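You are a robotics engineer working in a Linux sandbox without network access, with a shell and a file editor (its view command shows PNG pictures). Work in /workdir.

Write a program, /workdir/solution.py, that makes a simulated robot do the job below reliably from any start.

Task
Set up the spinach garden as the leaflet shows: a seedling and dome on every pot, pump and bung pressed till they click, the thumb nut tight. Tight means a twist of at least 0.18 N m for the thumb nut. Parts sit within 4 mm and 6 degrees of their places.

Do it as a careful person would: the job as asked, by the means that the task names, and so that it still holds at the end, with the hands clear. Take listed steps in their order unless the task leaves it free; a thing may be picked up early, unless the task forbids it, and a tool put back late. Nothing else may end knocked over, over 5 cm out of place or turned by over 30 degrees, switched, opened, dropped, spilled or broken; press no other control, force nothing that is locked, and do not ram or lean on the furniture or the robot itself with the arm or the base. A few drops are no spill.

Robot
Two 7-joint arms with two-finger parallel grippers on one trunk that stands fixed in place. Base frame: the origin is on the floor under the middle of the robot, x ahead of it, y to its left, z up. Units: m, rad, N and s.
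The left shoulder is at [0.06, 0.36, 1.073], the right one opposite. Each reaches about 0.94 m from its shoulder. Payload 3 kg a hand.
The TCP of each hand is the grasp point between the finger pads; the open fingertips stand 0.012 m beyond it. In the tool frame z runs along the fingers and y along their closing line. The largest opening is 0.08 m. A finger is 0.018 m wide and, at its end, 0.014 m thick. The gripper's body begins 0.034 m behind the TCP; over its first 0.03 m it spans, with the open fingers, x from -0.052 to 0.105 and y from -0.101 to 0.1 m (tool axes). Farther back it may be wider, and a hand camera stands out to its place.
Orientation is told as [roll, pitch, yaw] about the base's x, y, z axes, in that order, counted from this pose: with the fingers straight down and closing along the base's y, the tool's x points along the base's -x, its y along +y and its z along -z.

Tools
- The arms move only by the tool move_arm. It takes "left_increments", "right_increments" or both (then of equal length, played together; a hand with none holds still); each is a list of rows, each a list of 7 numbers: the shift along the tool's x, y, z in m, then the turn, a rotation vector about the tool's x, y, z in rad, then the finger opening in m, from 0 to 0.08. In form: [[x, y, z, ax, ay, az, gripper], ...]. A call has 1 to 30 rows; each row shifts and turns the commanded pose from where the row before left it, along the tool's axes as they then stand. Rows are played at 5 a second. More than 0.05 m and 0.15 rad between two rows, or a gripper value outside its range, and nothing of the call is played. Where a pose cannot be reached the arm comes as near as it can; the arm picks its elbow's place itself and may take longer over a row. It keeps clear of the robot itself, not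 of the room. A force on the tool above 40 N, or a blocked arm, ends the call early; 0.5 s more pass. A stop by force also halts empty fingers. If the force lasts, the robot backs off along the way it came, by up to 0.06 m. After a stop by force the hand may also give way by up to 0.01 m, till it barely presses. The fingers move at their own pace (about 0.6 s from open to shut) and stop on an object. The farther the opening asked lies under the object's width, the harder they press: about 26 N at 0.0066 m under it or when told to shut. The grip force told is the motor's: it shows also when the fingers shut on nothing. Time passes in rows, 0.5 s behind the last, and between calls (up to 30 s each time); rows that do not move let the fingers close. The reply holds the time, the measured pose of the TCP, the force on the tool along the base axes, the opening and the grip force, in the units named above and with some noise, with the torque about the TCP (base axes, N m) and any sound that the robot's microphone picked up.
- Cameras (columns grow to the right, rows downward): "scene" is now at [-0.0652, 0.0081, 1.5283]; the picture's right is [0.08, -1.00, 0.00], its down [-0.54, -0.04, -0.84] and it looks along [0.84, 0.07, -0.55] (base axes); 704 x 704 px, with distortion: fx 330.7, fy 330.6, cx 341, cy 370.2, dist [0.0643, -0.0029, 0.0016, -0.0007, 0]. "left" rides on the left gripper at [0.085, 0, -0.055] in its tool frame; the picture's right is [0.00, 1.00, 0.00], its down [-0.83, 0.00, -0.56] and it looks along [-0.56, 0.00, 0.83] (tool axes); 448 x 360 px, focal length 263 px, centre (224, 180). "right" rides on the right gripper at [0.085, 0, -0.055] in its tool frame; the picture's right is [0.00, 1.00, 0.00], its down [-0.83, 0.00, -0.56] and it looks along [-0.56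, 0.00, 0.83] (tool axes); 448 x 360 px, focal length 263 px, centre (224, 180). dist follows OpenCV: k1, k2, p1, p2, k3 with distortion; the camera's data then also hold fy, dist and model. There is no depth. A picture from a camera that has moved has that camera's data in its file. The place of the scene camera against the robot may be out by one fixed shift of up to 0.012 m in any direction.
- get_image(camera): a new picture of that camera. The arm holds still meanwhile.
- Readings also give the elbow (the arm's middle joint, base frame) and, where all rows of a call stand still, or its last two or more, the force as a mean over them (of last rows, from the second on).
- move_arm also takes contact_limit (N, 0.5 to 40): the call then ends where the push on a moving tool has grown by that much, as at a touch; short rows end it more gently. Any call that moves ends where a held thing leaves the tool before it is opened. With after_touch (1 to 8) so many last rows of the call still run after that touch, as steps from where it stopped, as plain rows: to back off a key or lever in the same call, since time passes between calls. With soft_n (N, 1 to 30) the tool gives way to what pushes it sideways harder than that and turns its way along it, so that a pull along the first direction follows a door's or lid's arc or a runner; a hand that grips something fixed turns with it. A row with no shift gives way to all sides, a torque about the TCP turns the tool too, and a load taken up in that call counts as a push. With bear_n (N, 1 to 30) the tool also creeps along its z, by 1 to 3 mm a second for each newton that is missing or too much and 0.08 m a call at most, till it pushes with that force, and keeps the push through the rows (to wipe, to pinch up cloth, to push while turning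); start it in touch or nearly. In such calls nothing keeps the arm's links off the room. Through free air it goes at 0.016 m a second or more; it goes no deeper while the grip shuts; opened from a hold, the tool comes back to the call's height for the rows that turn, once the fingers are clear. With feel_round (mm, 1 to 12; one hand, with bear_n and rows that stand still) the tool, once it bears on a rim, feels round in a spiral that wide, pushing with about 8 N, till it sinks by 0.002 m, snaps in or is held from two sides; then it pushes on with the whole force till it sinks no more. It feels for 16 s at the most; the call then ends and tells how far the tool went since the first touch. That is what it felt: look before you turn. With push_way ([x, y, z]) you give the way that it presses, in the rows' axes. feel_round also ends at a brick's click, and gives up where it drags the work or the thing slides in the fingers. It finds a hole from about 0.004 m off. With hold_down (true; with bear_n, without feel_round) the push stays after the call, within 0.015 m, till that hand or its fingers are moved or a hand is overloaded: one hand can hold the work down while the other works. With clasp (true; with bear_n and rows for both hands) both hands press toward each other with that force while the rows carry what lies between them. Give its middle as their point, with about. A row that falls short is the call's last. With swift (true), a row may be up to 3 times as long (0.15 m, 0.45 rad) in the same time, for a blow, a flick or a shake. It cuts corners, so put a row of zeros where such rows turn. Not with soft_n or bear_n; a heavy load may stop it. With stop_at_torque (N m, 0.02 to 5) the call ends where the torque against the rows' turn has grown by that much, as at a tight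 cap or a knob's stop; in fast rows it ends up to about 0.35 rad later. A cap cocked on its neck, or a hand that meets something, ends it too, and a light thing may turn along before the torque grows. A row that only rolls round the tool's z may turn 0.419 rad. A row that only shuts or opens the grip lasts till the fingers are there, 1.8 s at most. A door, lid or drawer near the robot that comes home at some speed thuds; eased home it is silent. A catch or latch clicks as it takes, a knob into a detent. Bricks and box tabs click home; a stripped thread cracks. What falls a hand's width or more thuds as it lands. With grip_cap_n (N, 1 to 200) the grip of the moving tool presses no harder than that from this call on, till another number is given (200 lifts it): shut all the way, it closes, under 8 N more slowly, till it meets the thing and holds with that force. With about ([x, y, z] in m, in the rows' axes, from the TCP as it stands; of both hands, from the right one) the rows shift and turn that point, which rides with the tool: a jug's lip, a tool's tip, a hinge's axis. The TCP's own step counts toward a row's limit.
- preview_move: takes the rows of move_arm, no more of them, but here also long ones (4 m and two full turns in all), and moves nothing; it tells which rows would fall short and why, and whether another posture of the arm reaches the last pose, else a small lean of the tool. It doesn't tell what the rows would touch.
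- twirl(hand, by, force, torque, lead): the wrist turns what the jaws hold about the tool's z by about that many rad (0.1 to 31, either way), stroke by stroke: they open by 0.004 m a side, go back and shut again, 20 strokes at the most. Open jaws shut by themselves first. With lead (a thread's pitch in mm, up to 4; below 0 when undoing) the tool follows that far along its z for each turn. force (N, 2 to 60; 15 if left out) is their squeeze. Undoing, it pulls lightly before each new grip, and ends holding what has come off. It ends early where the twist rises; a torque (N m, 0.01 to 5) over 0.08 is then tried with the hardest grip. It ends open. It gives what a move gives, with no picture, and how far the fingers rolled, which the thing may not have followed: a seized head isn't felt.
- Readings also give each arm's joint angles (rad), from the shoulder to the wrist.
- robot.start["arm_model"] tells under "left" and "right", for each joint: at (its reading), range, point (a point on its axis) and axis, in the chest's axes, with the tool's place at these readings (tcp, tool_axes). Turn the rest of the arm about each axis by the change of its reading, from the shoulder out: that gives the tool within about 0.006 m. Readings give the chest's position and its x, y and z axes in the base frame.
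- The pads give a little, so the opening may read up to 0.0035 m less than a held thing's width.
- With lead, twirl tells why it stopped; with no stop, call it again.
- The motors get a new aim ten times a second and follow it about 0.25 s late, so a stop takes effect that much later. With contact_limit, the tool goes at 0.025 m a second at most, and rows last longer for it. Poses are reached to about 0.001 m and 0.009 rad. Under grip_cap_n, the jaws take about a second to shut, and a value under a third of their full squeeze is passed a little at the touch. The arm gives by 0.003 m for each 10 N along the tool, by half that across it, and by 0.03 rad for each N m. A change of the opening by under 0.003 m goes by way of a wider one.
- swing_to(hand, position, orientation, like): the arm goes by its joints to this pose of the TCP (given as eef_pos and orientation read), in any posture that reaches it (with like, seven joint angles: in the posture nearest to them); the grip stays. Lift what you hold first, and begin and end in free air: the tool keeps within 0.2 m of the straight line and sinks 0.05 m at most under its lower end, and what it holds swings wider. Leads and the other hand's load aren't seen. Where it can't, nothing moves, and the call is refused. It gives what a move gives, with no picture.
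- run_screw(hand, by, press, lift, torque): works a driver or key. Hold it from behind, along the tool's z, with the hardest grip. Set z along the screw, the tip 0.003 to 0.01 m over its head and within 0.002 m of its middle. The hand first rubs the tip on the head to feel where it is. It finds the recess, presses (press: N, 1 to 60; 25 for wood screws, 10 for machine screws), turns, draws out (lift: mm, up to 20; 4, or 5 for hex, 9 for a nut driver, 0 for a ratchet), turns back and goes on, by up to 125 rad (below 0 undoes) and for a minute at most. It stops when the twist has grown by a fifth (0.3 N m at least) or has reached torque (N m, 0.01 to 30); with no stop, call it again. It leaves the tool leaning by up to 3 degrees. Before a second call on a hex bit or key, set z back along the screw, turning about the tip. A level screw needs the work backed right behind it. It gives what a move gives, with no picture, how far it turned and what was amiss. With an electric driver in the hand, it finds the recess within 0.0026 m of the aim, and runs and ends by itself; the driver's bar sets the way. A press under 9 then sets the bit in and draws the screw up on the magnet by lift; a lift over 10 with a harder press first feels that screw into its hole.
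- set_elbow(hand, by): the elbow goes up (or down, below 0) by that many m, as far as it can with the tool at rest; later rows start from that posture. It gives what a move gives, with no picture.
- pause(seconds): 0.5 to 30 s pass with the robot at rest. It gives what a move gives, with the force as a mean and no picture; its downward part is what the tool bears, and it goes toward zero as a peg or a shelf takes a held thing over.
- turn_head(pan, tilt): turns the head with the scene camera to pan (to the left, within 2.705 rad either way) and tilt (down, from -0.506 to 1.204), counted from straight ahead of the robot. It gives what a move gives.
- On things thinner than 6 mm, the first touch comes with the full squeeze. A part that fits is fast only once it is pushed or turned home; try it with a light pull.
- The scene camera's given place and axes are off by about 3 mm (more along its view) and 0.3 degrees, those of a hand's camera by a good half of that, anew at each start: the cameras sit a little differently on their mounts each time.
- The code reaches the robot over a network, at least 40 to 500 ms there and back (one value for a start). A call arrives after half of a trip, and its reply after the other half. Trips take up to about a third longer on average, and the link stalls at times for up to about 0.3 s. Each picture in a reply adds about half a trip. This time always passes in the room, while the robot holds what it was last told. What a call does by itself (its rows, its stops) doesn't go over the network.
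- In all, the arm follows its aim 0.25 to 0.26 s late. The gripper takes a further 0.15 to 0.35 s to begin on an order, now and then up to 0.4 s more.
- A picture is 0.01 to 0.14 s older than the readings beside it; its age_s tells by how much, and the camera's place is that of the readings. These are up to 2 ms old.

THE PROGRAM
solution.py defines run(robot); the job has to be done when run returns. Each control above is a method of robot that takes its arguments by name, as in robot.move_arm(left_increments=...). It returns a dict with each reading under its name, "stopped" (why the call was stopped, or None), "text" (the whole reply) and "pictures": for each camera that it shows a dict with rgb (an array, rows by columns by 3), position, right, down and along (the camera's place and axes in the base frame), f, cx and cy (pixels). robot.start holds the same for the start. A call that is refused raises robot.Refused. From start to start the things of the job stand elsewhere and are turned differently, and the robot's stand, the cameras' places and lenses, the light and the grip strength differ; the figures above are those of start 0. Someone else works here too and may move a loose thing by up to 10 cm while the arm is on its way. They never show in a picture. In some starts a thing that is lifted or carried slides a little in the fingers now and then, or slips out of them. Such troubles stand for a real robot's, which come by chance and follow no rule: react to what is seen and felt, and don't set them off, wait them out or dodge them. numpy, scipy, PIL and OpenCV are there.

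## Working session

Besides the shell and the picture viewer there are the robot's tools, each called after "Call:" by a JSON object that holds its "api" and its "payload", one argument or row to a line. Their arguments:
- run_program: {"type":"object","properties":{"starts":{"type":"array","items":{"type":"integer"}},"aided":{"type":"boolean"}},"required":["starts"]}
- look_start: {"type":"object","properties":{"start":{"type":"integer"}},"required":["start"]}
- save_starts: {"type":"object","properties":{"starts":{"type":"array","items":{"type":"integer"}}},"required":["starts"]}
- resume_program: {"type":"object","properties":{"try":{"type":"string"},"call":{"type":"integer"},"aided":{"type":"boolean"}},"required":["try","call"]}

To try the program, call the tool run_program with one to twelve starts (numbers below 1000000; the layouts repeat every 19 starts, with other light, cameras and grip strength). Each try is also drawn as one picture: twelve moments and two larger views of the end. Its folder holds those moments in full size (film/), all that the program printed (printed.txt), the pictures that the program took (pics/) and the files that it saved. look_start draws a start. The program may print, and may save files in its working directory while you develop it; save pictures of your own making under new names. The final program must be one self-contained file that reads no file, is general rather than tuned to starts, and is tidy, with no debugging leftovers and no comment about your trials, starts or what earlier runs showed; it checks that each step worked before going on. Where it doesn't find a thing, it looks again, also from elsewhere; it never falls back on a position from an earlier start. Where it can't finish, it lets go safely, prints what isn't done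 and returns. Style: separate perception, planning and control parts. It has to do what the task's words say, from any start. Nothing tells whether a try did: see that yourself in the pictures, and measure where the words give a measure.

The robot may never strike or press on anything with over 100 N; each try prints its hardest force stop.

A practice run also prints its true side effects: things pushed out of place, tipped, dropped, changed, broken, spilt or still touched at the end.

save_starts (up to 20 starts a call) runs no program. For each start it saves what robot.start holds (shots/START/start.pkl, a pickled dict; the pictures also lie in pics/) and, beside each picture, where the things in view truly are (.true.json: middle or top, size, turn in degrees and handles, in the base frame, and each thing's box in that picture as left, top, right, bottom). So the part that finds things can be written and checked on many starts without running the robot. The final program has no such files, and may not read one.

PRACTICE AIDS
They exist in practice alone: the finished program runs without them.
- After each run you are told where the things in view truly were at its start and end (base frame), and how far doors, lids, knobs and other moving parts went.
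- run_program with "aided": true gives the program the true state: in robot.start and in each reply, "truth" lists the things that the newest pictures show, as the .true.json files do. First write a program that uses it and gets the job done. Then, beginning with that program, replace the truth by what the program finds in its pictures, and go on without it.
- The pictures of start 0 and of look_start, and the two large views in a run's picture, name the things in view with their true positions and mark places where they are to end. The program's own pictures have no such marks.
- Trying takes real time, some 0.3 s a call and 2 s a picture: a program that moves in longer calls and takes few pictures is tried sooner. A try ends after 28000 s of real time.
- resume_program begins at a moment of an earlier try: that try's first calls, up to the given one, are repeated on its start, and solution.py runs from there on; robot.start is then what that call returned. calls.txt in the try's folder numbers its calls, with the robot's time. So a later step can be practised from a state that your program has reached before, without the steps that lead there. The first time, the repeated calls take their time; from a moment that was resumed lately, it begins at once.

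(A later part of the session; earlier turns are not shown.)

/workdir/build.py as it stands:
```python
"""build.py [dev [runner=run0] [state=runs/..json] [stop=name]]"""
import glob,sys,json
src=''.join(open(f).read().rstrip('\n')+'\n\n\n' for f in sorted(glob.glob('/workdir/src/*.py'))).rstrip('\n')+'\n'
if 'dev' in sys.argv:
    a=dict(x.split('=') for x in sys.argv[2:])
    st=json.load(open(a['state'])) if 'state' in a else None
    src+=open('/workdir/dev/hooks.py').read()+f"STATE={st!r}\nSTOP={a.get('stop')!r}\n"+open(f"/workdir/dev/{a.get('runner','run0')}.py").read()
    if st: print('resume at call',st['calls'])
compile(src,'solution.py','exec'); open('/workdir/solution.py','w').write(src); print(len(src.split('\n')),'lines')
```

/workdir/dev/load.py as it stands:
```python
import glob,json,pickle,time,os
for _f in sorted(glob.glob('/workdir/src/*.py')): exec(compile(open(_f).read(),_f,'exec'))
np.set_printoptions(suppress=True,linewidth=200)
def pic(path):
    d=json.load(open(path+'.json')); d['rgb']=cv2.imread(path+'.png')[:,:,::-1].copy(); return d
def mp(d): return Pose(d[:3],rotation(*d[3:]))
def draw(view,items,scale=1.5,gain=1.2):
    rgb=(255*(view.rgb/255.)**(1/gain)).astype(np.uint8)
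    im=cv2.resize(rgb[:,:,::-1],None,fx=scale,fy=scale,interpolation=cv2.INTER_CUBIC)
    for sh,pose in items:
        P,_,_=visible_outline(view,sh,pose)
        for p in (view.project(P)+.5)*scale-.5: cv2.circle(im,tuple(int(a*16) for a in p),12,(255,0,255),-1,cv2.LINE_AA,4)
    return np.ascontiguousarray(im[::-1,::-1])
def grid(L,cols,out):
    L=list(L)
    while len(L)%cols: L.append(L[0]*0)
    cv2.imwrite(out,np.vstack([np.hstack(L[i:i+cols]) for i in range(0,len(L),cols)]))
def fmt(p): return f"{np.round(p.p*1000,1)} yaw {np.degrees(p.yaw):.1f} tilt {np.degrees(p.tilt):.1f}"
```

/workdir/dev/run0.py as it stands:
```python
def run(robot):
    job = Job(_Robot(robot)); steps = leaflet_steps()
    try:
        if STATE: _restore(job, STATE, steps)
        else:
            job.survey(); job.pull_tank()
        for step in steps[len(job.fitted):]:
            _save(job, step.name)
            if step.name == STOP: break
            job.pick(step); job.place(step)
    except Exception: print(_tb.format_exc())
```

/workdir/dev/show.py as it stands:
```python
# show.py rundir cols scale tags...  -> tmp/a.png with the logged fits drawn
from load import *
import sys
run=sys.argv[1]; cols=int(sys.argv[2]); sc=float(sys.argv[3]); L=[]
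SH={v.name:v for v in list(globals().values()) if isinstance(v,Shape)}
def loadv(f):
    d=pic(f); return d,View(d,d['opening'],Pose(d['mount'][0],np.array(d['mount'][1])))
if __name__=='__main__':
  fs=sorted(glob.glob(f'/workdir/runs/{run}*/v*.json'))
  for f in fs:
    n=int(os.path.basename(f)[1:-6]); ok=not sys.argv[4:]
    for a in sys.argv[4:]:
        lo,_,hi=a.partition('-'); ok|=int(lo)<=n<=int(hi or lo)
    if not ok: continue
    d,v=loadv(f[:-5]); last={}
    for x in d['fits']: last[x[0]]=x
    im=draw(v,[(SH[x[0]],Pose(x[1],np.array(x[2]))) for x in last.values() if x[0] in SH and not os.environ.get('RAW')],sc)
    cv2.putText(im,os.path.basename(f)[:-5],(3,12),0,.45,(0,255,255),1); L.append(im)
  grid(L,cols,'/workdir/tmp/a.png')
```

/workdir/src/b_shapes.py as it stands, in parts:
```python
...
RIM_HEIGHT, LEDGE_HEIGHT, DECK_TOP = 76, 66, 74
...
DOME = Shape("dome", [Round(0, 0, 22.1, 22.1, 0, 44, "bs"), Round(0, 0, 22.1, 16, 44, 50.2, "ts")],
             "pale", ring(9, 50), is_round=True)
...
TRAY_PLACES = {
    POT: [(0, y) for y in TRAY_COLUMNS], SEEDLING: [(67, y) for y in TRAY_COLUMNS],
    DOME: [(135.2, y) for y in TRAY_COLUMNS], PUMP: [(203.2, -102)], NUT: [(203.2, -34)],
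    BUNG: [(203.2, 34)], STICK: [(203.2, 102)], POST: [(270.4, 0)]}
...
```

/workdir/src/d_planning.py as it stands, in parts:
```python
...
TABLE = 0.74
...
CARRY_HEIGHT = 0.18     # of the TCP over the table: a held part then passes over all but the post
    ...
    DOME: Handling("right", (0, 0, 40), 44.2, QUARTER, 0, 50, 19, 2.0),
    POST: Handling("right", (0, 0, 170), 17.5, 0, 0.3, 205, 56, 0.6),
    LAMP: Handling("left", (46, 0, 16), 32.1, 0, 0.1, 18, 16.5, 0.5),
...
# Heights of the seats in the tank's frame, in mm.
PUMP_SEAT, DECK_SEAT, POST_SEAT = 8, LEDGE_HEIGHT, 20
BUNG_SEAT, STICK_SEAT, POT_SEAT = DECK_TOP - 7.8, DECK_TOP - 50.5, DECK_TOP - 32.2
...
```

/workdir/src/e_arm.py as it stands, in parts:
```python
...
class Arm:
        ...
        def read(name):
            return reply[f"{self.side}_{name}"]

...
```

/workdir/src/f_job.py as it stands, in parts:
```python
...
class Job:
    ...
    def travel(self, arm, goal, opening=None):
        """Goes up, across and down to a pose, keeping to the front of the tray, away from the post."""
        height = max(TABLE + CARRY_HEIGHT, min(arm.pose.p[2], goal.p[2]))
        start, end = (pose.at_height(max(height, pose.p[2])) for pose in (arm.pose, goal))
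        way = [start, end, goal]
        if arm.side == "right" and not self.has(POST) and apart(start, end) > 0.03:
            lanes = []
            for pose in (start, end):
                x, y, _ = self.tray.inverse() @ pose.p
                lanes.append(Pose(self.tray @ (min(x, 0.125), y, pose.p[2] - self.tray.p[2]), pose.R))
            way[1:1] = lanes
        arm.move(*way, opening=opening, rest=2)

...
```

```bash
cd /workdir && cat > dev/log.sh <<'E'
#!/bin/bash
# log.sh RUN [width] : compact printed.txt
sed -e 's/"stopped in row \([0-9]*\)[^"]*as much as was asked[^"]*"/TOUCH\1/' -e "s/{'contact_limit': \([0-9.]*\)}/L\1/" -e 's/, / /g' -e 's/ ey[-0-9.]*//' -e 's/  */ /g' /workdir/runs/$1*/printed.txt | grep -v ' look v' | cut -c1-${2:-170}
E
chmod +x dev/log.sh; dev/log.sh 011 | head -120
```

```text
== level stick (after call 43)
 #44 t91.7 r 13 p[810.1 -171.3 845.6] o[0.0 -0.152 -0.016] F[0.05 -0.01 -0.28] M[0.04 -0.02 0.0] w32.1/0.1 
 search r6 0.1s level stick: [ 811.1 -171.8 748. ] y-1.0 t0.0 d[0.4 0.6 0. ] m0.89 v1.00
 #46 t93.8 r 3 p[811.4 -172.3 830.3] o[-0.002 -0.15 -0.024] F[-0.02 -0.11 -0.22] M[-0.01 0.01 0.03] w32.1/0.1 
 #47 t95.7 r 5 L3.0 p[811.8 -173.0 812.8] o[0.0 -0.15 -0.024] F[0.5 -1.1 -0.5] M[-0.04 -0.01 0.0] w32.1/0.1 
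 #48 t97.1 r 1 p[811.8 -173.0 812.8] o[-0.002 -0.15 -0.024] F[-0.02 0.08 -0.01] M[-0.01 0.01 -0.01] w18.3/25.8 
 fit level stick: [ 811.6 -172. 751. ] y-1.7 t4.3 d[1. 1. 3.3] m0.91 v0.53
 in hand level stick [ 3.3 -0. -3.7] [-0.9 -4.3 0.4]
 #50 t99.5 r 5 p[810.8 -172.1 853.1] o[-0.002 -0.15 -0.024] F[0.2 -0.6 -0.3] M[0.01 -0.01 -0.03] w18.3/25.6 
 #51 t103.6 r 16 p[602.2 93.5 899.2] o[0.003 -0.15 -0.025] F[0.18 -0.13 -0.45] M[0.0 -0.01 0.02] w18.3/25.6 
 fit level stick: [603. 94.9 837.2] y-1.7 t4.8 d[1.7 1. 3.3] m0.98 v0.53
 in hand level stick [ 3.2 -0.1 -3.6] [-1. -4.8 0.4]
 search r6 0.2s tank with its deck: [636.5 20.1 740. ] y-1.6 t0.0 d[-0.6 -0. -0. ] m0.97 v0.64
 #53 t105.9 r 3 p[600.9 96.3 883.4] o[0.003 -0.15 -0.025] F[0.14 0.03 0.04] M[-0.03 0.02 0.01] w18.3/25.6 
 #54 t107.4 r 3 p[602.2 96.8 882.7] o[-0.006 -0.152 -0.031] F[0.19 0.16 -0.14] M[0.01 0.02 0.0] w18.3/26.3 
 #55 t108.8 r 3 p[601.1 96.1 882.4] o[0.003 -0.15 -0.024] F[0.24 0.04 -0.06] M[0.01 -0.03 -0.01] w18.3/25.7 
 #56 t115.8 r 30 L3.0 p[601.4 95.7 829.0] o[0.003 -0.15 -0.024] F[-0.6 0.7 0.6] M[-0.01 -0.01 -0.01] w18.3/25.7 [TOUCH30]
gap level stick 0.7
 fit level stick: [603.1 95.7 766.8] y-1.4 t4.7 d[ 2.4 -0.3 2.9] m0.54 v0.52
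 in hand level stick [ 2.6 -0.2 -3.1] [ 0.1 -4.8 -0. ]
 #58 t117.7 r 1 p[601.5 95.7 829.0] o[0.003 -0.15 -0.024] F[-0.19 0.11 -0.16] M[0.02 0.02 -0.04] w31.9/0.1 
 #59 t119.2 r 3 p[601.9 95.4 871.4] o[0.003 -0.15 -0.024] F[0.5 0.3 -0.4] M[0.01 0.03 0.03] w31.9/0.2 
 fit level stick: [601.4 95.9 766.1] y-1.6 t2.3 d[ 0.9 -0.2 2.6] m0.76 v1.00
seen level stick [ 0.9 -0.2 2.6] 2.3 0.76
== bung (after call 60)
 #61 t124.4 r 19 p[809.0 -239.6 825.3] o[-0.005 -0.145 -0.021] F[0.23 0.11 -0.68] M[0.0 0.0 0.03] w47.1/0.0 
 search r6 0.1s bung: [ 809.7 -239.7 748. ] y-1.0 t0.0 d[ 0.3 0.7 -0. ] m0.93 v1.00
 #63 t126.9 r 5 p[809.9 -240.5 782.7] o[0.004 -0.152 -0.012] F[0.31 0.04 -0.23] M[-0.02 -0.02 0.02] w47.1/0.0 
 #64 t128.3 r 3 p[809.8 -239.3 783.0] o[0.003 -0.152 -0.021] F[0.12 -0.05 -0.58] M[-0.01 0.0 0.0] w47.1/0.0 
 #65 t130.2 r 4 L3.0 p[809.4 -239.2 769.6] o[0.003 -0.152 -0.021] F[-0.5 -0.6 0.7] M[0.0 -0.05 -0.01] w47.1/0.0 
 #66 t132.1 r 1 p[809.5 -239.1 769.9] o[0.004 -0.154 -0.021] F[0.12 -0.14 0.01] M[-0.03 -0.01 0.02] w33.0/26.2 
 fit bung: [ 809.1 -239. 748.8] y-1.3 t6.8 d[-0.5 0.1 1.2] m0.20 v0.58
 in hand bung [ 3. 0.1 -1.5] [-0.1 -6.9 0. ]
 #68 t134.8 r 5 p[809.1 -239.1 809.4] o[0.003 -0.147 -0.021] F[-0.3 0.3 0.5] M[0.0 0.0 -0.01] w33.0/25.6 
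 #69 t138.8 r 16 p[595.9 -54.3 856.1] o[-0.005 -0.156 -0.025] F[-0.02 0.12 -0.22] M[-0.01 0.02 -0.01] w33.0/26.2 
 fit bung: [596.2 -54.3 835.5] y-1.5 t1.8 d[-0. -0. 1.6] m0.71 v0.54
 in hand bung [ 0.5 -0. -1.6] [-0. -1.8 0. ]
 search r6 0.2s tank with its deck: [636.9 20.5 740. ] y-1.6 t0.0 d[0.4 0.4 0. ] m0.82 v0.36
 #71 t141.0 r 3 p[597.0 -53.2 839.5] o[0.003 -0.154 -0.026] F[-0.32 0.05 0.02] M[0.01 0.02 0.0] w33.0/25.8 
 #72 t142.4 r 3 p[597.1 -53.2 840.6] o[0.003 -0.153 -0.035] F[-0.02 -0.14 -0.23] M[0.01 0.0 -0.02] w33.0/26.0 
 #73 t143.9 r 3 p[595.9 -53.1 839.4] o[-0.005 -0.155 -0.024] F[-0.19 -0.37 -0.29] M[0.0 0.0 0.01] w33.0/26.6 
 #74 t145.4 r 3 p[596.8 -53.4 840.3] o[0.003 -0.153 -0.026] F[0.12 0.11 -0.05] M[0.0 0.01 0.0] w33.0/26.2 
 #75 t148.2 r 19 L3.0 p[597.0 -53.7 834.2] o[0.003 -0.153 -0.026] F[0.6 -0.4 -0.4] M[-0.01 0.0 0.0] w33.0/26.4 [TOUCH10]
gap bung 6.1
 #76 t149.3 r 1 p[596.5 -53.8 840.4] o[0.003 -0.153 -0.026] F[0.7 0.3 0.6] M[0.0 0.01 0.0] w33.0/26.5 
 #77 t150.7 r 3 p[597.7 -53.0 840.2] o[-0.005 -0.155 -0.033] F[-0.17 -0.43 0.05] M[0.01 -0.01 -0.01] w33.0/26.1 
 #78 t152.2 r 3 p[597.3 -53.8 839.8] o[0.003 -0.154 -0.026] F[-0.26 0.0 -0.33] M[0.01 0.02 0.02] w33.0/26.3 
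 #79 t154.5 r 18 L3.0 p[597.2 -53.4 834.9] o[0.003 -0.154 -0.026] F[0.0 0.0 -0.6] M[-0.01 -0.01 -0.05] w33.0/26.6 [TOUCH7]
gap bung 6.8
 #80 t155.5 r 1 p[597.7 -53.3 840.6] o[0.003 -0.154 -0.026] F[0.0 0.4 0.0] M[-0.04 0.03 0.01] w33.0/25.9 
 #81 t157.0 r 3 p[596.5 -52.9 840.7] o[0.003 -0.154 -0.026] F[-0.21 0.27 -0.18] M[0.01 0.0 -0.03] w33.0/25.9 
 #82 t158.4 r 3 p[596.5 -52.8 839.6] o[-0.005 -0.155 -0.025] F[0.04 0.01 -0.4] M[0.07 -0.04 -0.02] w33.0/25.3 
 #83 t159.9 r 3 p[597.6 -53.0 840.5] o[0.003 -0.153 -0.035] F[-0.23 -0.06 -0.18] M[0.03 0.03 0.01] w33.0/26.1 
 #84 t161.3 r 3 p[596.6 -52.9 839.3] o[0.003 -0.154 -0.026] F[-0.13 -0.17 0.0] M[-0.03 0.0 -0.01] w33.0/26.4 
 #85 t164.0 r 18 L3.0 p[596.9 -52.9 834.2] o[0.003 -0.154 -0.026] F[0.7 0.7 -0.5] M[0.01 0.0 -0.01] w33.0/26.8 [TOUCH9]
gap bung 6.1
 #86 t165.2 r 1 p[596.8 -54.3 840.6] o[0.003 -0.154 -0.026] F[0.4 -0.2 -0.3] M[-0.01 0.03 -0.01] w33.0/26.3 
 #87 t166.7 r 3 p[596.2 -52.3 839.7] o[-0.005 -0.155 -0.026] F[0.39 0.11 0.08] M[0.0 0.01 -0.01] w33.0/26.2 
 #88 t168.1 r 3 p[597.0 -52.5 840.7] o[0.003 -0.153 -0.026] F[-0.12 -0.1 -0.4] M[0.01 0.03 0.0] w33.0/25.7 
 #89 t169.6 r 3 p[596.0 -52.4 839.6] o[-0.006 -0.155 -0.035] F[0.34 -0.08 -0.08] M[-0.02 0.0 0.0] w33.0/26.0 
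 #90 t171.0 r 3 p[596.0 -53.5 840.7] o[0.003 -0.154 -0.026] F[-0.04 0.0 0.09] M[0.01 0.05 -0.02] w33.0/25.9 
 #91 t172.5 r 3 p[595.9 -52.7 839.4] o[0.003 -0.154 -0.026] F[-0.17 -0.15 -0.3] M[0.01 0.01 0.01] w33.0/25.9 
 #92 t173.9 r 3 p[597.0 -52.5 840.6] o[0.003 -0.154 -0.026] F[0.12 -0.29 -0.29] M[-0.02 -0.01 0.0] w33.0/26.0 
 #93 t176.6 r 19 L3.0 p[596.8 -52.6 834.4] o[0.003 -0.154 -0.026] F[-1.1 0.5 -0.7] M[0.02 0.01 -0.06] w33.0/26.4 [TOUCH9]
gap bung 6.3
 #94 t177.6 r 1 p[596.4 -52.8 840.1] o[0.003 -0.154 -0.026] F[0.3 0.4 -0.3] M[0.03 -0.03 0.01] w33.0/25.7 
 #95 t179.1 r 3 p[596.7 -53.6 841.1] o[-0.005 -0.155 -0.027] F[-0.27 0.11 -0.12] M[-0.01 0.01 -0.03] w33.0/25.6 
 #96 t180.5 r 3 p[595.3 -53.5 839.9] o[0.0 -0.154 -0.032] F[-0.16 -0.21 -0.39] M[-0.02 0.03 0.01] w33.0/26.0 
 #97 t182.0 r 3 p[596.5 -53.7 839.6] o[0.0 -0.154 -0.032] F[-0.04 -0.11 -0.33] M[-0.01 -0.01 0.01] w33.0/25.8 
 #98 t183.4 r 3 p[596.4 -53.4 840.5] o[0.0 -0.154 -0.023] F[0.17 0.14 0.0] M[-0.03 0.02 -0.03] w33.0/26.0 
 #99 t184.9 r 3 p[595.3 -53.5 839.5] o[0.0 -0.154 -0.023] F[-0.24 0.23 0.24] M[0.02 -0.04 -0.01] w33.0/26.2 
 #100 t186.3 r 3 p[596.3 -53.4 840.4] o[0.0 -0.153 -0.032] F[-0.25 -0.15 -0.24] M[0.01 0.01 0.0] w33.0/26.5 
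 #101 t189.2 r 19 L3.0 p[596.5 -53.3 834.1] o[0.0 -0.153 -0.033] F[-0.8 0.6 -0.8] M[-0.03 -0.05 0.03] w33.0/26.3 [TOUCH10]
gap bung 6.0
 #102 t190.3 r 1 p[596.3 -53.4 840.0] o[0.0 -0.153 -0.032] F[0.4 -0.5 -0.4] M[0.01 0.0 -0.01] w33.0/25.9 
 #103 t191.8 r 3 p[596.4 -53.3 840.3] o[0.0 -0.153 -0.032] F[-0.03 0.15 -0.09] M[0.0 0.01 -0.01] w33.0/26.5 
 #104 t193.2 r 3 p[596.4 -54.0 840.4] o[0.0 -0.154 -0.022] F[0.04 -0.04 0.03] M[-0.01 -0.02 -0.02] w33.0/25.9 
 #105 t195.8 r 19 L3.0 p[596.7 -54.0 834.5] o[0.0 -0.154 -0.022] F[0.3 0.1 -0.6] M[0.01 -0.02 -0.03] w33.0/25.6 [TOUCH9]
gap bung 6.4
 #106 t196.9 r 1 p[596.5 -54.1 840.4] o[0.0 -0.154 -0.022] F[-0.1 0.5 -0.9] M[0.01 0.02 0.01] w33.0/25.9 
 #107 t198.3 r 3 p[596.3 -53.9 841.0] o[0.0 -0.154 -0.031] F[0.33 0.16 -0.03] M[0.0 0.0 -0.03] w33.0/25.5 
 #108 t199.8 r 3 p[597.1 -54.0 839.9] o[0.0 -0.154 -0.031] F[-0.11 0.0 -0.32] M[0.02 0.03 0.03] w33.0/26.0 
 #109 t202.1 r 18 L3.0 p[597.2 -54.0 834.4] o[0.0 -0.154 -0.033] F[-0.4 0.4 -0.1] M[0.01 0.02 -0.04] w33.0/26.2 [TOUCH7]
gap bung 6.3
 #110 t203.2 r 1 p[597.3 -53.9 840.3] o[0.0 -0.154 -0.031] F[-0.3 -0.5 0.4] M[0.01 0.01 0.0] w33.0/26.2 
 #111 t207.8 r 25 L15 p[597.7 -53.8 828.9] o[0.002 -0.154 -0.033] F[-0.2 -1.0 0.7] M[0.04 -0.06 0.04] w33.0/25.6 ['heard: snap' TOUCH19]
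gap bung 0.8
 fit bung: [597.2 -53.9 808.2] y-1.8 t1.3 d[-0.8 -0.1 1.9] m0.83 v0.54
 in hand bung [ 1. -0.1 -2. ] [ 0.1 -1.4 -0.1]
 #113 t209.9 r 1 p[598.9 -53.6 828.4] o[0.002 -0.153 -0.025] F[-1.1 -0.26 0.27] M[0.0 -0.04 0.0] w48.1/0.0 
 #114 t211.1 r 2 p[598.3 -54.0 867.5] o[0.002 -0.153 -0.025] F[-0.4 -0.1 0.2] M[-0.02 0.0 -0.01] w48.1/0.0 
 fit bung: [598.5 -53.9 807. ] y-1.6 t0.9 d[ 1.6 -0.4 0.8] m0.89 v1.00
seen bung [ 1.6 -0.4 0.8] 0.9 0.89
== pot 1 (after call 115)
 #116 t216.7 r 21 p[603.0 -372.0 825.2] o[0.0 0.0 1.55] F[0.19 0.03 -0.22] M[0.01 -0.03 0.02] w48.1/0.0 
 search r6 0.1s pot: [ 605.3 -372.9 748. ] y-1.0 t0.0 d[ 1.4 -0.1 -0. ] m0.73 v1.00
 #118 t218.8 r 3 p[606.0 -372.5 809.2] o[0.0 0.0 1.55] F[0.17 -0.35 0.01] M[-0.03 -0.04 0.01] w48.1/0.1 
 #119 t220.2 r 3 p[605.1 -372.8 809.1] o[0.0 0.0 1.558] F[-0.15 0.13 0.12] M[-0.02 -0.03 0.04] w48.1/0.0 
 #120 t221.9 r 4 L3.0 p[604.7 -373.1 796.4] o[0.0 0.0 1.558] F[0.7 0.0 -0.1] M[-0.01 -0.01 0.0] w48.1/0.0 
 #121 t223.6 r 1 p[604.8 -373.1 796.7] o[0.0 0.0 1.558] F[0.05 0.11 0.26] M[-0.01 -0.01 0.02] w33.7/26.3 
 fit pot: [ 604.2 -372.9 746.8] y-0.8 t1.6 d[-0.5 0.1 -0.8] m0.85 v0.72
 in hand pot 1 [-1.3 -0. 0.8] [-0.7 1.4 0.1]
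 #123 t226.0 r 5 p[604.8 -373.7 835.9] o[0.0 0.0 1.558] F[0.8 -0.2 -1.1] M[-0.01 0.01 -0.01] w33.7/26.2 
 #124 t231.1 r 21 p[659.1 103.9 882.1] o[-0.003 -0.002 1.545] F[0.01 0.14 -1.16] M[0.01 0.01 -0.02] w33.7/26.0 
 fit pot: [658.5 104.5 832.2] y-1.7 t1.2 d[-0.5 0.2 -0.8] m0.81 v0.72
 in hand pot 1 [-1.3 -0. 0.8] [-0.7 1.2 0.1]
 search r6 0.3s tank with its deck: [637.1 19.9 740. ] y-1.6 t0.0 d[ 0.2 -0.6 0. ] m0.73 v0.39
 #126 t233.3 r 3 p[659.7 102.7 866.2] o[0.0 0.0 1.536] F[0.06 0.13 -0.55] M[0.01 -0.02 -0.02] w33.7/26.6 
 #127 t239.1 r 27 L3.0 p[659.6 102.7 831.0] o[0.0 0.0 1.536] F[0.8 0.4 0.0] M[0.0 0.01 -0.02] w33.7/26.5 [TOUCH24]
gap pot 1 0.5
 fit pot: [659.4 103.7 780.9] y-2.1 t1.0 d[-0.3 0.5 -0.8] m0.68 v0.72
 in hand pot 1 [-1.3 0. 0.8] [-0.3 1. 0. ]
 #129 t241.1 r 1 p[659.7 102.7 831.0] o[-0.002 0.0 1.536] F[0.09 -0.23 0.03] M[-0.02 -0.02 0.03] w48.5/0.1 
 #130 t242.3 r 2 p[660.1 102.6 868.2] o[0.0 0.0 1.536] F[-0.3 0.3 -0.5] M[0.04 -0.01 0.02] w48.5/0.0 
 fit pot: [659.8 103.1 782. ] y-1.6 t0.2 d[ 0.3 -0.1 0.2] m0.75 v1.00
seen pot 1 [ 0.3 -0.1 0.2] 0.2 0.75
== pot 2 (after call 131)
 #132 t247.7 r 20 p[605.5 -305.0 827.0] o[0.002 0.0 1.557] F[0.05 0.14 -0.59] M[-0.04 -0.01 0.01] w48.5/0.1 
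 search r6 0.1s pot: [ 606.4 -305.2 748. ] y-1.0 t0.0 d[ 1.3 -0.4 -0. ] m0.75 v1.00
 #134 t249.7 r 3 p[607.1 -305.8 808.8] o[0.002 0.0 1.557] F[0.4 -0.02 -0.49] M[-0.01 -0.01 0.03] w48.5/0.0 
```

```bash
cd /workdir && dev/log.sh 011 150 | sed -n '120,400p' | grep -E '==|gap|seen|in hand|search|heard|Trou|w[0-9.]*/2[0-9].*L3' | cut -c1-130; grep -E '^  #(2[0-9][0-9]) ' runs/011_start0/printed.txt | sed -n '32,60p' | cut -c1-150
```

```text
 in hand pot 2 [-1.6 0.1 -0. ] [-0.1 1.8 0. ]
 in hand pot 2 [-1.6 0.1 0. ] [-0.1 1.1 0. ]
 search r6 0.3s tank with its deck: [637.3 20. 740. ] y-1.5 t0.0 d[ 0.2 0.1 -0. ] m0.79 v0.45
gap pot 2 -0.7
 in hand pot 2 [-1.6 0.1 -0. ] [ 0.1 1.2 -0. ]
seen pot 2 [0.1 1.7 0.3] 0.3 0.71
== pot 3 (after call 149)
 search r6 0.1s pot: [ 607.5 -236.8 748. ] y-1.0 t0.0 d[ 1.2 -0. 0. ] m0.77 v1.00
 in hand pot 3 [-1.2 0. 1. ] [-0.4 1.8 0.1]
 in hand pot 3 [-1.3 0. 1.1] [-0.4 1.5 0.1]
 search r6 0.3s tank with its deck: [637.6 19.9 740. ] y-1.4 t0.0 d[ 0.2 -0. -0. ] m0.78 v0.48
gap pot 3 0.3
 in hand pot 3 [-1.3 0.1 1.1] [-0.1 1.5 0. ]
seen pot 3 [ 0.3 -0.1 0.5] 0.1 0.71
== pot 4 (after call 164)
 search r6 0.1s pot: [ 608.6 -169. 748. ] y-1.0 t0.0 d[ 1.2 -0.2 -0. ] m0.78 v1.00
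 in hand pot 4 [-0.7 -0. 0.7] [-1. 1.5 0.1]
 in hand pot 4 [-0.6 -0.1 0.7] [-1.1 1.1 0.1]
 search r6 0.1s tank with its deck: [637.6 20. 740. ] y-1.4 t0.0 d[ 0.1 0. -0. ] m0.91 v0.48
gap pot 4 0.4
 in hand pot 4 [ 0.1 -0.1 -0.3] [-0.2 -2. -0. ]
seen pot 4 [ 0.1 -0.7 0.2] 0.1 0.72
== seedling 1 (after call 179)
 search r6 0.0s seedling: [ 672.4 -374.5 748. ] y-1.0 t0.0 d[ 1.5 -0.6 0. ] m0.72 v1.00
 in hand seedling 1 [ 0.5 0. -1.3] [ 0. -1. 0.]
 in hand seedling 1 [ 0.3 -0. -1. ] [-0. -1.6 -0. ]
 search r6 0.3s tank with its deck: [637.1 19.8 740. ] y-1.5 t0.0 d[-0.5 -0.2 -0. ] m0.94 v0.28
gap seedling 1 0.8
 in hand seedling 1 [ 1.8 -0.3 -2. ] [-0.1 -1.3 -0. ]
seen seedling 1 [-0.6 -5.2 3.6] 3.7 0.64
== seedling 2 (after call 194)
 search r6 0.0s seedling: [ 673.4 -306.9 748. ] y-1.0 t0.0 d[ 1.3 -0.9 0. ] m0.76 v1.00
 in hand seedling 2 [ 2. -0.1 -1.4] [-0.1 -4.5 -0.1]
 in hand seedling 2 [ 0.6 -0.1 -1.6] [-0.3 0.2 0. ]
 search r6 0.3s tank with its deck: [637.4 20. 740. ] y-1.5 t0.0 d[ 0.2 0.3 -0. ] m0.99 v0.33
gap seedling 2 0.8
 in hand seedling 2 [-1.9 0.2 0.5] [-0.1 -3.9 -0. ]
seen seedling 2 [-0. -4.3 2.7] 3.4 0.71
== seedling 3 (after call 209)
 search r6 0.1s seedling: [ 674.4 -238.7 748. ] y-1.0 t0.0 d[ 1.2 -0.8 0. ] m0.75 v1.00
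 in hand seedling 3 [ 1.3 -0. -1.3] [-0.2 -2.8 -0. ]
 in hand seedling 3 [-0. -0.1 -1.2] [ 0.1 -0.4 0. ]
 search r6 0.4s tank with its deck: [637.5 19.6 740. ] y-1.6 t0.0 d[ 0.1 -0.5 -0. ] m0.94 v0.35
gap seedling 3 1.0
 in hand seedling 3 [ 2.4 -0. -2.5] [ 0.1 -1.7 0. ]
seen seedling 3 [-0.9 -1.9 2.2] 1.7 0.73
== seedling 4 (after call 225)
 search r6 0.1s seedling: [ 675.5 -170.8 748. ] y-1.0 t0.0 d[ 1. -0.9 0. ] m0.77 v1.00
 in hand seedling 4 [ 1.8 -0.1 -1.3] [ 0. -3.9 0. ]
 in hand seedling 4 [ 1.6 0. -1.3] [ 0.6 -3.7 0.2]
 search r6 0.2s tank with its deck: [637.6 19.7 740. ] y-1.4 t0.0 d[ 0.1 0.2 -0. ] m0.93 v0.46
gap seedling 4 1.0
 in hand seedling 4 [ 2.5 -0.1 -2.1] [-0.2 -3.3 -0.1]
seen seedling 4 [1.6 0.9 3.2] 4.7 0.73
== dome 1 (after call 240)
 search r6 0.1s dome: [ 740.2 -375. 748. ] y-1.0 t0.0 d[1.1 0.1 0. ] m0.90 v1.00
 in hand dome 1 [-2. -0. 0.1] [-0.1 -1.7 -0. ]
 in hand dome 1 [-2.1 0. 0.2] [-0. -2.2 -0. ]
 search r6 0.4s tank with its deck: [637.3 19.6 740. ] y-1.5 t0.0 d[-0.3 -0.2 -0. ] m0.95 v0.26
gap dome 1 -0.6
 in hand dome 1 [-1.5 0. -0.1] [ 0. -1.8 0. ]
seen dome 1 [-0.1 1.2 0.1] 0.5 0.88
== dome 2 (after call 258)
 search r6 0.0s dome: [ 742.6 -297.9 748. ] y-1.0 t0.0 d[ 2.3 9.2 -0. ] m0.11 v1.00
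 search r110 0.0s dome: [ 742.7 -239. 748. ] y-1.0 t0.0 d[ 2.4 68.1 -0. ] m0.67 v1.00
 search r6 0.0s dome: [ 742.6 -238.7 748. ] y-1.0 t0.0 d[-0.1 0.3 0. ] m0.92 v1.00
 in hand dome 2 [-2.6 0.1 0.5] [ 0. 0.1 -0. ]
 in hand dome 2 [-2.9 0.1 0.4] [ 0.1 -1.1 0. ]
 search r6 0.3s tank with its deck: [637.3 20. 740. ] y-1.5 t0.0 d[-0. 0.5 -0. ] m0.97 v0.31
gap dome 2 -0.5
 in hand dome 2 [-2.5 0.1 0.3] [-0. -0.8 -0. ]
seen dome 2 [ 0.7 -0.8 0.2] 0.4 0.9
== dome 3 (after call 275)
 search r6 0.1s dome: [ 745.9 -231.2 748. ] y-1.0 t0.0 d[4.4 7.9 0. ] m0.08 v1.00
 search r110 0.1s dome: [ 743.7 -170.6 748. ] y-1.0 t0.0 d[ 2.3 68.5 0. ] m0.78 v1.00
 search r6 0.0s dome: [ 743.6 -171.1 748. ] y-1.0 t0.0 d[-0.1 -0.5 0. ] m0.91 v1.00
 in hand dome 3 [-3.4 0.1 1.2] [-0. -0.9 -0. ]
 in hand dome 3 [-2.1 0. 0.9] [-0.1 -2. -0. ]
 search r6 0.3s tank with its deck: [637.5 19.4 740. ] y-1.4 t0.0 d[ 0.1 -0.6 -0. ] m0.88 v0.34
gap dome 3 -0.0
 in hand dome 3 [-3.3 0.1 1.2] [-0.1 -0.6 -0. ]
seen dome 3 [1.3 0.2 0. ] 0.5 0.9
== dome 4 (after call 292)
 search r6 0.1s dome: [ 736.8 -164.9 748. ] y-1.0 t0.0 d[-5.8 6.3 -0. ] m0.12 v1.00
 search r110 0.1s dome: [677. -70.5 748. ] y-1.0 t0.0 d[-65.7 100.7 0. ] m0.58 v0.51
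 raise Trouble(f"the {shape.name} is not to be seen")
<run_path>.Trouble: the dome is not to be seen
  #231 look v231r tool-reading [-0.25  0.21 -0.27] [ 0.4  1.1 -0.8]
  #232 t430.8 r 5  p[675.7, -171.0, 843.7] o[0.005, 0.0, 1.547] F[-0.3, 0.2, -0.6] M[-0.01, -0.01, -0.04] w22.5/26.2 ey-0.33 
  #233 t433.6 r 10  p[654.5, -65.0, 902.4] o[-0.002, 0.0, 1.545] F[0.16, 0.2, -0.3] M[0.02, -0.02, -0.02] w22.5/26.7 ey-0.29 
  #234 look v234r tool-reading [-0.01 -0.15 -0.33] [-0.3  0.4 -1.3]
  #235 t435.8 r 3  p[655.7, -65.5, 886.2] o[-0.004, 0.0, 1.545] F[0.18, 0.43, -0.49] M[-0.01, 0.01, 0.02] w22.4/26.0 ey-0.30 
  #236 t442.0 r 30 {'contact_limit': 3.0} p[656.1, -65.2, 841.3] o[-0.002, 0.0, 1.545] F[-0.3, -0.5, -0.2] M[0.01, -0.04, 0.0] w22.4/25.9 ey-0.29 ["st
  #237 look v237r tool-reading [ 0.07 -0.05 -0.33] [-0.3  0.3 -1. ]
  #238 t444.0 r 1  p[656.2, -65.2, 841.3] o[-0.004, 0.0, 1.545] F[-0.04, -0.19, 0.17] M[0.01, 0.0, 0.0] w38.6/0.0 ey-0.29 
  #239 t445.4 r 3  p[655.3, -65.1, 897.2] o[-0.002, 0.0, 1.545] F[-0.4, 0.2, -0.2] M[0.04, 0.01, 0.02] w38.6/0.0 ey-0.30 
  #240 look v240r tool-reading [ 0.07 -0.34 -0.52] [-0.2  0.6 -1.2]
  #241 t450.0 r 16  p[741.0, -375.9, 829.8] o[0.0, 0.0, 1.553] F[0.18, 0.05, -0.27] M[0.04, 0.0, 0.0] w57.8/0.0 ey-0.40 
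  #242 look v242r tool-reading [-0.11  0.07 -0.32] [-0.2  0.5 -1.3]
  #243 t452.1 r 3  p[740.6, -374.3, 814.0] o[0.0, 0.0, 1.553] F[0.08, 0.27, 0.07] M[-0.02, -0.04, -0.04] w57.8/0.1 ey-0.40 
  #244 t453.5 r 3  p[739.6, -375.5, 814.4] o[0.0, 0.0, 1.553] F[0.31, -0.23, 0.04] M[0.0, -0.02, 0.0] w57.8/0.1 ey-0.40 
  #245 t455.0 r 3  p[740.7, -374.1, 814.3] o[0.0, 0.0, 1.553] F[-0.02, 0.16, -0.23] M[0.02, 0.0, -0.01] w57.8/0.0 ey-0.40 
  #246 t456.4 r 3  p[739.7, -375.4, 813.2] o[0.0, 0.0, 1.553] F[0.17, -0.18, 0.07] M[-0.01, 0.01, 0.03] w57.8/0.0 ey-0.40 
  #247 t458.7 r 7 {'contact_limit': 3.0} p[739.8, -375.8, 788.3] o[0.0, 0.0, 1.553] F[-0.5, -0.4, 0.3] M[-0.02, 0.01, -0.03] w57.8/0.1 ey-0.40 
  #248 t460.6 r 1  p[739.8, -375.6, 788.4] o[0.0, 0.0, 1.558] F[-0.03, 0.08, 0.01] M[0.0, 0.01, 0.0] w40.8/25.3 ey-0.40 
  #249 look v249r tool-reading [ 0.03  0.01 -0.49] [0.2 0.8 0.1]
  #250 t463.0 r 5  p[739.8, -375.4, 827.7] o[0.0, 0.0, 1.558] F[-1.0, -0.7, -0.2] M[0.04, 0.0, 0.0] w40.8/25.0 ey-0.40 
  #251 t468.1 r 21  p[660.0, 102.2, 895.8] o[0.0, 0.004, 1.546] F[0.01, -0.3, -0.26] M[0.0, 0.01, 0.02] w40.8/25.5 ey-0.21 
  #252 look v252r tool-reading [-0.02 -0.09 -0.31] [-0.8  0.8 -1.4]
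  #253 t470.4 r 3  p[660.0, 102.3, 880.5] o[0.0, -0.005, 1.546] F[0.13, 0.21, -0.17] M[0.04, 0.02, -0.02] w40.8/25.6 ey-0.21 
  #254 t475.4 r 23 {'contact_limit': 3.0} p[659.4, 103.8, 856.7] o[0.0, -0.005, 1.546] F[0.2, -0.5, 0.6] M[-0.03, 0.02, -0.01] w40.8/24.9 ey-0.21 ["st
  #255 look v255r tool-reading [-0.03 -0.39 -0.34] [-0.7  1.3 -1.6]
  #256 t477.4 r 1  p[659.5, 103.8, 856.6] o[0.0, -0.005, 1.546] F[0.02, 0.24, -0.01] M[0.0, 0.01, 0.02] w58.8/0.1 ey-0.21 
  #257 t478.9 r 3  p[659.3, 103.3, 908.4] o[0.0, -0.005, 1.546] F[-0.7, 1.0, 0.3] M[0.02, 0.02, -0.01] w58.8/0.1 ey-0.21 
  #258 look v258r tool-reading [ 0.15  0.29 -0.37] [-1.1  1.7 -1.4]
  #259 t484.2 r 19  p[738.4, -307.2, 832.3] o[-0.002, 0.003, 1.548] F[0.13, -0.1, -0.51] M[-0.01, 0.0, -0.01] w58.8/0.0 ey-0.38 
```

View /workdir/runs/011_start0/film.png

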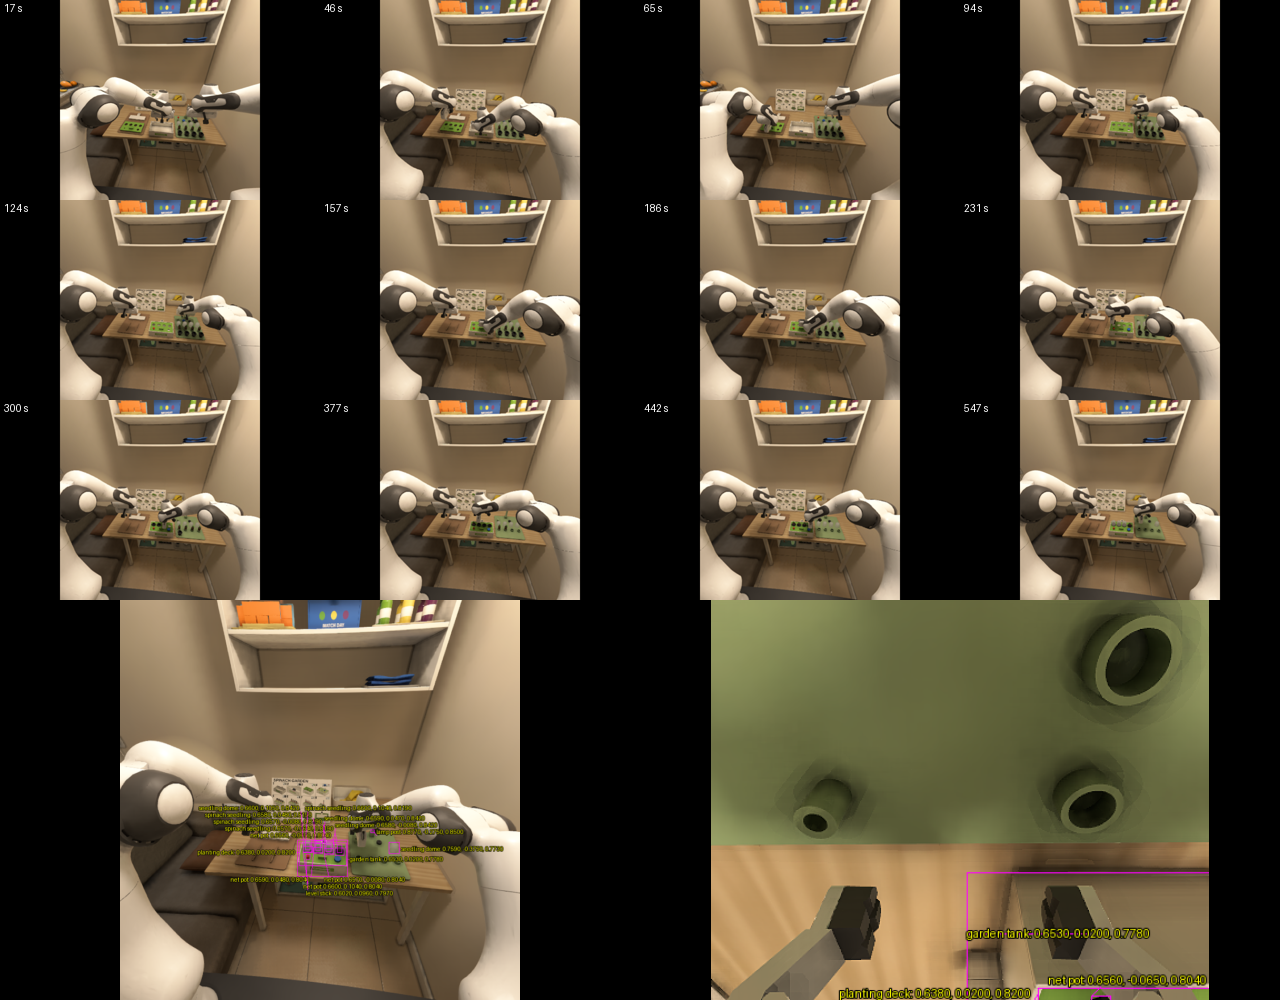

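```bash
cd /workdir
python3 - <<'E'
s=open('src/d_planning.py').read()
s=s.replace('(0, 0, 170), 17.5, 0, 0.3, 205, 56, 0.6','(0, 0, 174), 17.5, 0, 0.3, 205, 72, 0.6').replace("8, LEDGE_HEIGHT, 20","8, LEDGE_HEIGHT, 4")
open('src/d_planning.py','w').write(s)
s=open('src/f_job.py').read()
s=s.replace("height = max(TABLE + CARRY_HEIGHT, min(arm.pose.p[2], goal.p[2]))","height = max(TABLE + CARRY_HEIGHT, arm.pose.p[2], goal.p[2])")
open('src/f_job.py','w').write(s)
s=open('dev/run0.py').read()
s=s.replace("    try:\n","    TRAY_PLACES[DOME][3]=(154,-102)\n    try:\n",1)
open('dev/run1.py','w').write(s)
E
python3 build.py dev runner=run1 state=runs/011_start0/state_dome4.json "stop=lamp"
```

```text
resume at call 292
956 lines
```

Call:
{"api": "resume_program", "payload": {
  "try": "011_start0",
  "call": 292
}}

```text
start 0: the program ran to its end; ended at 564 s after 11 calls; force stops 0; side effects: gd dome2 is still touched; picture: runs/012_start0/film.png
truly, at the start (base frame, m): garden tank middle [0.835, 0.024, 0.778], turned -96.0 degrees; planting deck middle [0.667, 0.342, 0.77], turned -95.0 degrees; net pot middle [0.609, -0.169, 0.77], turned -91.0 degrees; spinach seedling middle [0.676, -0.17, 0.781], turned -91.0 degrees; seedling dome middle [0.744, -0.171, 0.773], turned -91.0 degrees; net pot middle [0.608, -0.236, 0.77], turned -91.0 degrees; spinach seedling middle [0.675, -0.238, 0.781], turned -91.0 degrees; seedling dome middle [0.743, -0.239, 0.773], turned -91.0 degrees; net pot middle [0.606, -0.304, 0.77], turned -91.0 degrees; spinach seedling middle [0.673, -0.306, 0.781], turned -91.0 degrees; seedling dome middle [0.741, -0.307, 0.773], turned -91.0 degrees; net pot middle [0.605, -0.372, 0.77], turned -91.0 degrees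; spinach seedling middle [0.672, -0.374, 0.781], turned -91.0 degrees; seedling dome middle [0.74, -0.375, 0.773], turned -91.0 degrees; level stick middle [0.812, -0.172, 0.781], turned -91.0 degrees; lamp post middle [0.877, -0.275, 0.85], turned -91.0 degrees
truly, at the end (base frame, m): garden tank middle [0.653, 0.02, 0.778], turned -91.0 degrees; planting deck middle [0.638, 0.02, 0.82], turned -91.0 degrees; net pot middle [0.656, -0.065, 0.804], turned -92.0 degrees; spinach seedling middle [0.657, -0.064, 0.819], turned -91.0 degrees; seedling dome middle [0.658, -0.008, 0.842], turned -91.0 degrees; net pot middle [0.657, -0.008, 0.804], turned -92.0 degrees; spinach seedling middle [0.657, -0.008, 0.819], turned -92.0 degrees; seedling dome middle [0.659, 0.047, 0.842], turned -92.0 degrees; net pot middle [0.659, 0.048, 0.804], turned -91.0 degrees; spinach seedling middle [0.658, 0.048, 0.819], turned -91.0 degrees; seedling dome middle [0.654, -0.065, 0.883], turned -91.0 degrees; net pot middle [0.66, 0.104, 0.804], turned -92.0 degrees; spinach seedling middle [0.66, 0.104, 0.819], turned -91.0 degrees; seedling dome middle [0.66, 0.105, 0.842], turned -92.0 degrees; level stick middle [0.602, 0.096, 0.797], turned -87.0 degrees; lamp post middle [0.877, -0.275, 0.85], turned -91.0 degrees
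== dome 4 (after call 292)
  #293 t547.7 r 18  p[758.0, -375.2, 828.7] o[0.003, 0.002, 1.552] F[0.36, 0.37, -0.13] M[-0.02, -0.01, 0.02] w58.5/0.2 ey-0.40 
  #294 look v294r tool-reading [-0.33  0.11 -0.32] [ 0.7  2.3 -2. ]
    search r6 0.1s dome: [ 758.8 -375.6  748. ] y-1.0 t0.0 d[ 0.9 -0.1 -0. ] m0.91 v1.00
  #295 t549.7 r 3  p[758.2, -374.9, 815.0] o[-0.004, 0.0, 1.56] F[0.22, 0.05, -0.46] M[0.03, -0.02, 0.03] w58.5/0.1 ey-0.40 
  #296 t551.2 r 3  p[758.8, -376.3, 813.1] o[0.007, 0.002, 1.55] F[-0.26, -0.35, -0.1] M[0.0, 0.02, 0.0] w58.5/0.0 ey-0.40 
  #297 t552.6 r 3  p[759.0, -375.4, 814.7] o[-0.004, 0.0, 1.55] F[-0.12, 0.06, 0.27] M[0.04, 0.02, 0.01] w58.5/0.0 ey-0.40 
  #298 t554.9 r 7 {'contact_limit': 3.0} p[759.5, -375.6, 788.5] o[-0.004, 0.0, 1.55] F[-0.3, -0.9, -0.7] M[0.0, 0.02, -0.03] w58.5/0.1 ey-0.40 
  #299 t556.9 r 1  p[759.4, -375.7, 788.5] o[-0.004, 0.0, 1.55] F[-0.04, -0.12, 0.07] M[-0.02, -0.01, 0.0] w40.6/26.0 ey-0.40 
  #300 look v300r tool-reading [-0.01  0.15 -0.64] [-0.5  1.7 -1.1]
    fit dome: [ 759.5 -371.9  747.3] y-1.2 t1.8 d[ 0.   3.6 -0.1] m0.59 v0.80
    in hand dome 4 [-2.3  0.   0.1] [-0.  -1.9 -0. ]
  #301 t559.3 r 5  p[759.3, -375.5, 828.5] o[-0.004, 0.0, 1.55] F[0.0, -0.5, 0.3] M[-0.02, 0.0, 0.01] w40.6/25.2 ey-0.40 
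  #302 t563.3 r 16  p[654.4, -65.6, 897.9] o[-0.002, -0.007, 1.548] F[-0.07, 0.17, 0.16] M[0.01, -0.05, -0.01] w40.6/25.6 ey-0.30 
  #303 look v303r tool-reading [-0.05  0.03 -0.26] [-0.7  1.6 -0.9]
    fit dome: [654.5 -62.8 857.3] y-1.4 t0.3 d[0.1 2.5 0.2] m0.43 v0.80
    in hand dome 4 [-2.4 -0.3 -0.2] [-0.3 -0.1  0. ]
    search tank with its deck 0.006 nothing
    search r110 1.6s tank with its deck: [643.3  15.  740. ] y-8.7 t0.0 d[ 5.8 -4.4 -0. ] m0.32 v0.50
Traceback (most recent call last):
  File "solution.py", line 954, in run
    job.pick(step); job.place(step)
                    ~~~~~~~~~^^^^^^
  File "solution.py", line 831, in place
    self.update_tank(view, [(step.shape, held)])
    ~~~~~~~~~~~~~~~~^^^^^^^^^^^^^^^^^^^^^^^^^^^^
  File "solution.py", line 749, in update_tank
    self.tank = self.locate(view, GARDEN if self.has(DECK) else TANK, self.tank, self.covers() + list(covers))
                ~~~~~~~~~~~^^^^^^^^^^^^^^^^^^^^^^^^^^^^^^^^^^^^^^^^^^^^^^^^^^^^^^^^^^^^^^^^^^^^^^^^^^^^^^^^^^^
  File "solution.py", line 745, in locate
    raise Trouble(f"the {shape.name} is not to be seen")
<run_path>.Trouble: the tank with its deck is not to be seen
```

```bash
cd /workdir; dev/log.sh 012 | sed -n '/== post/,$p' | head -90; cd dev; python3 show.py 012 4 1.0 305-400
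```

```text
Traceback (most recent call last):
  File "/workdir/dev/show.py", line 19, in <module>
    grid(L,cols,'/workdir/tmp/a.png')
    ~~~~^^^^^^^^^^^^^^^^^^^^^^^^^^^^^
  File "/workdir/dev/load.py", line 17, in grid
    cv2.imwrite(out,np.vstack([np.hstack(L[i:i+cols]) for i in range(0,len(L),cols)]))
                    ~~~~~~~~~^^^^^^^^^^^^^^^^^^^^^^^^^^^^^^^^^^^^^^^^^^^^^^^^^^^^^^^^
    return _nx.concatenate(arrs, 0, dtype=dtype, casting=casting)
           ~~~~~~~~~~~~~~~^^^^^^^^^^^^^^^^^^^^^^^^^^^^^^^^^^^^^^^
ValueError: need at least one array to concatenate
```

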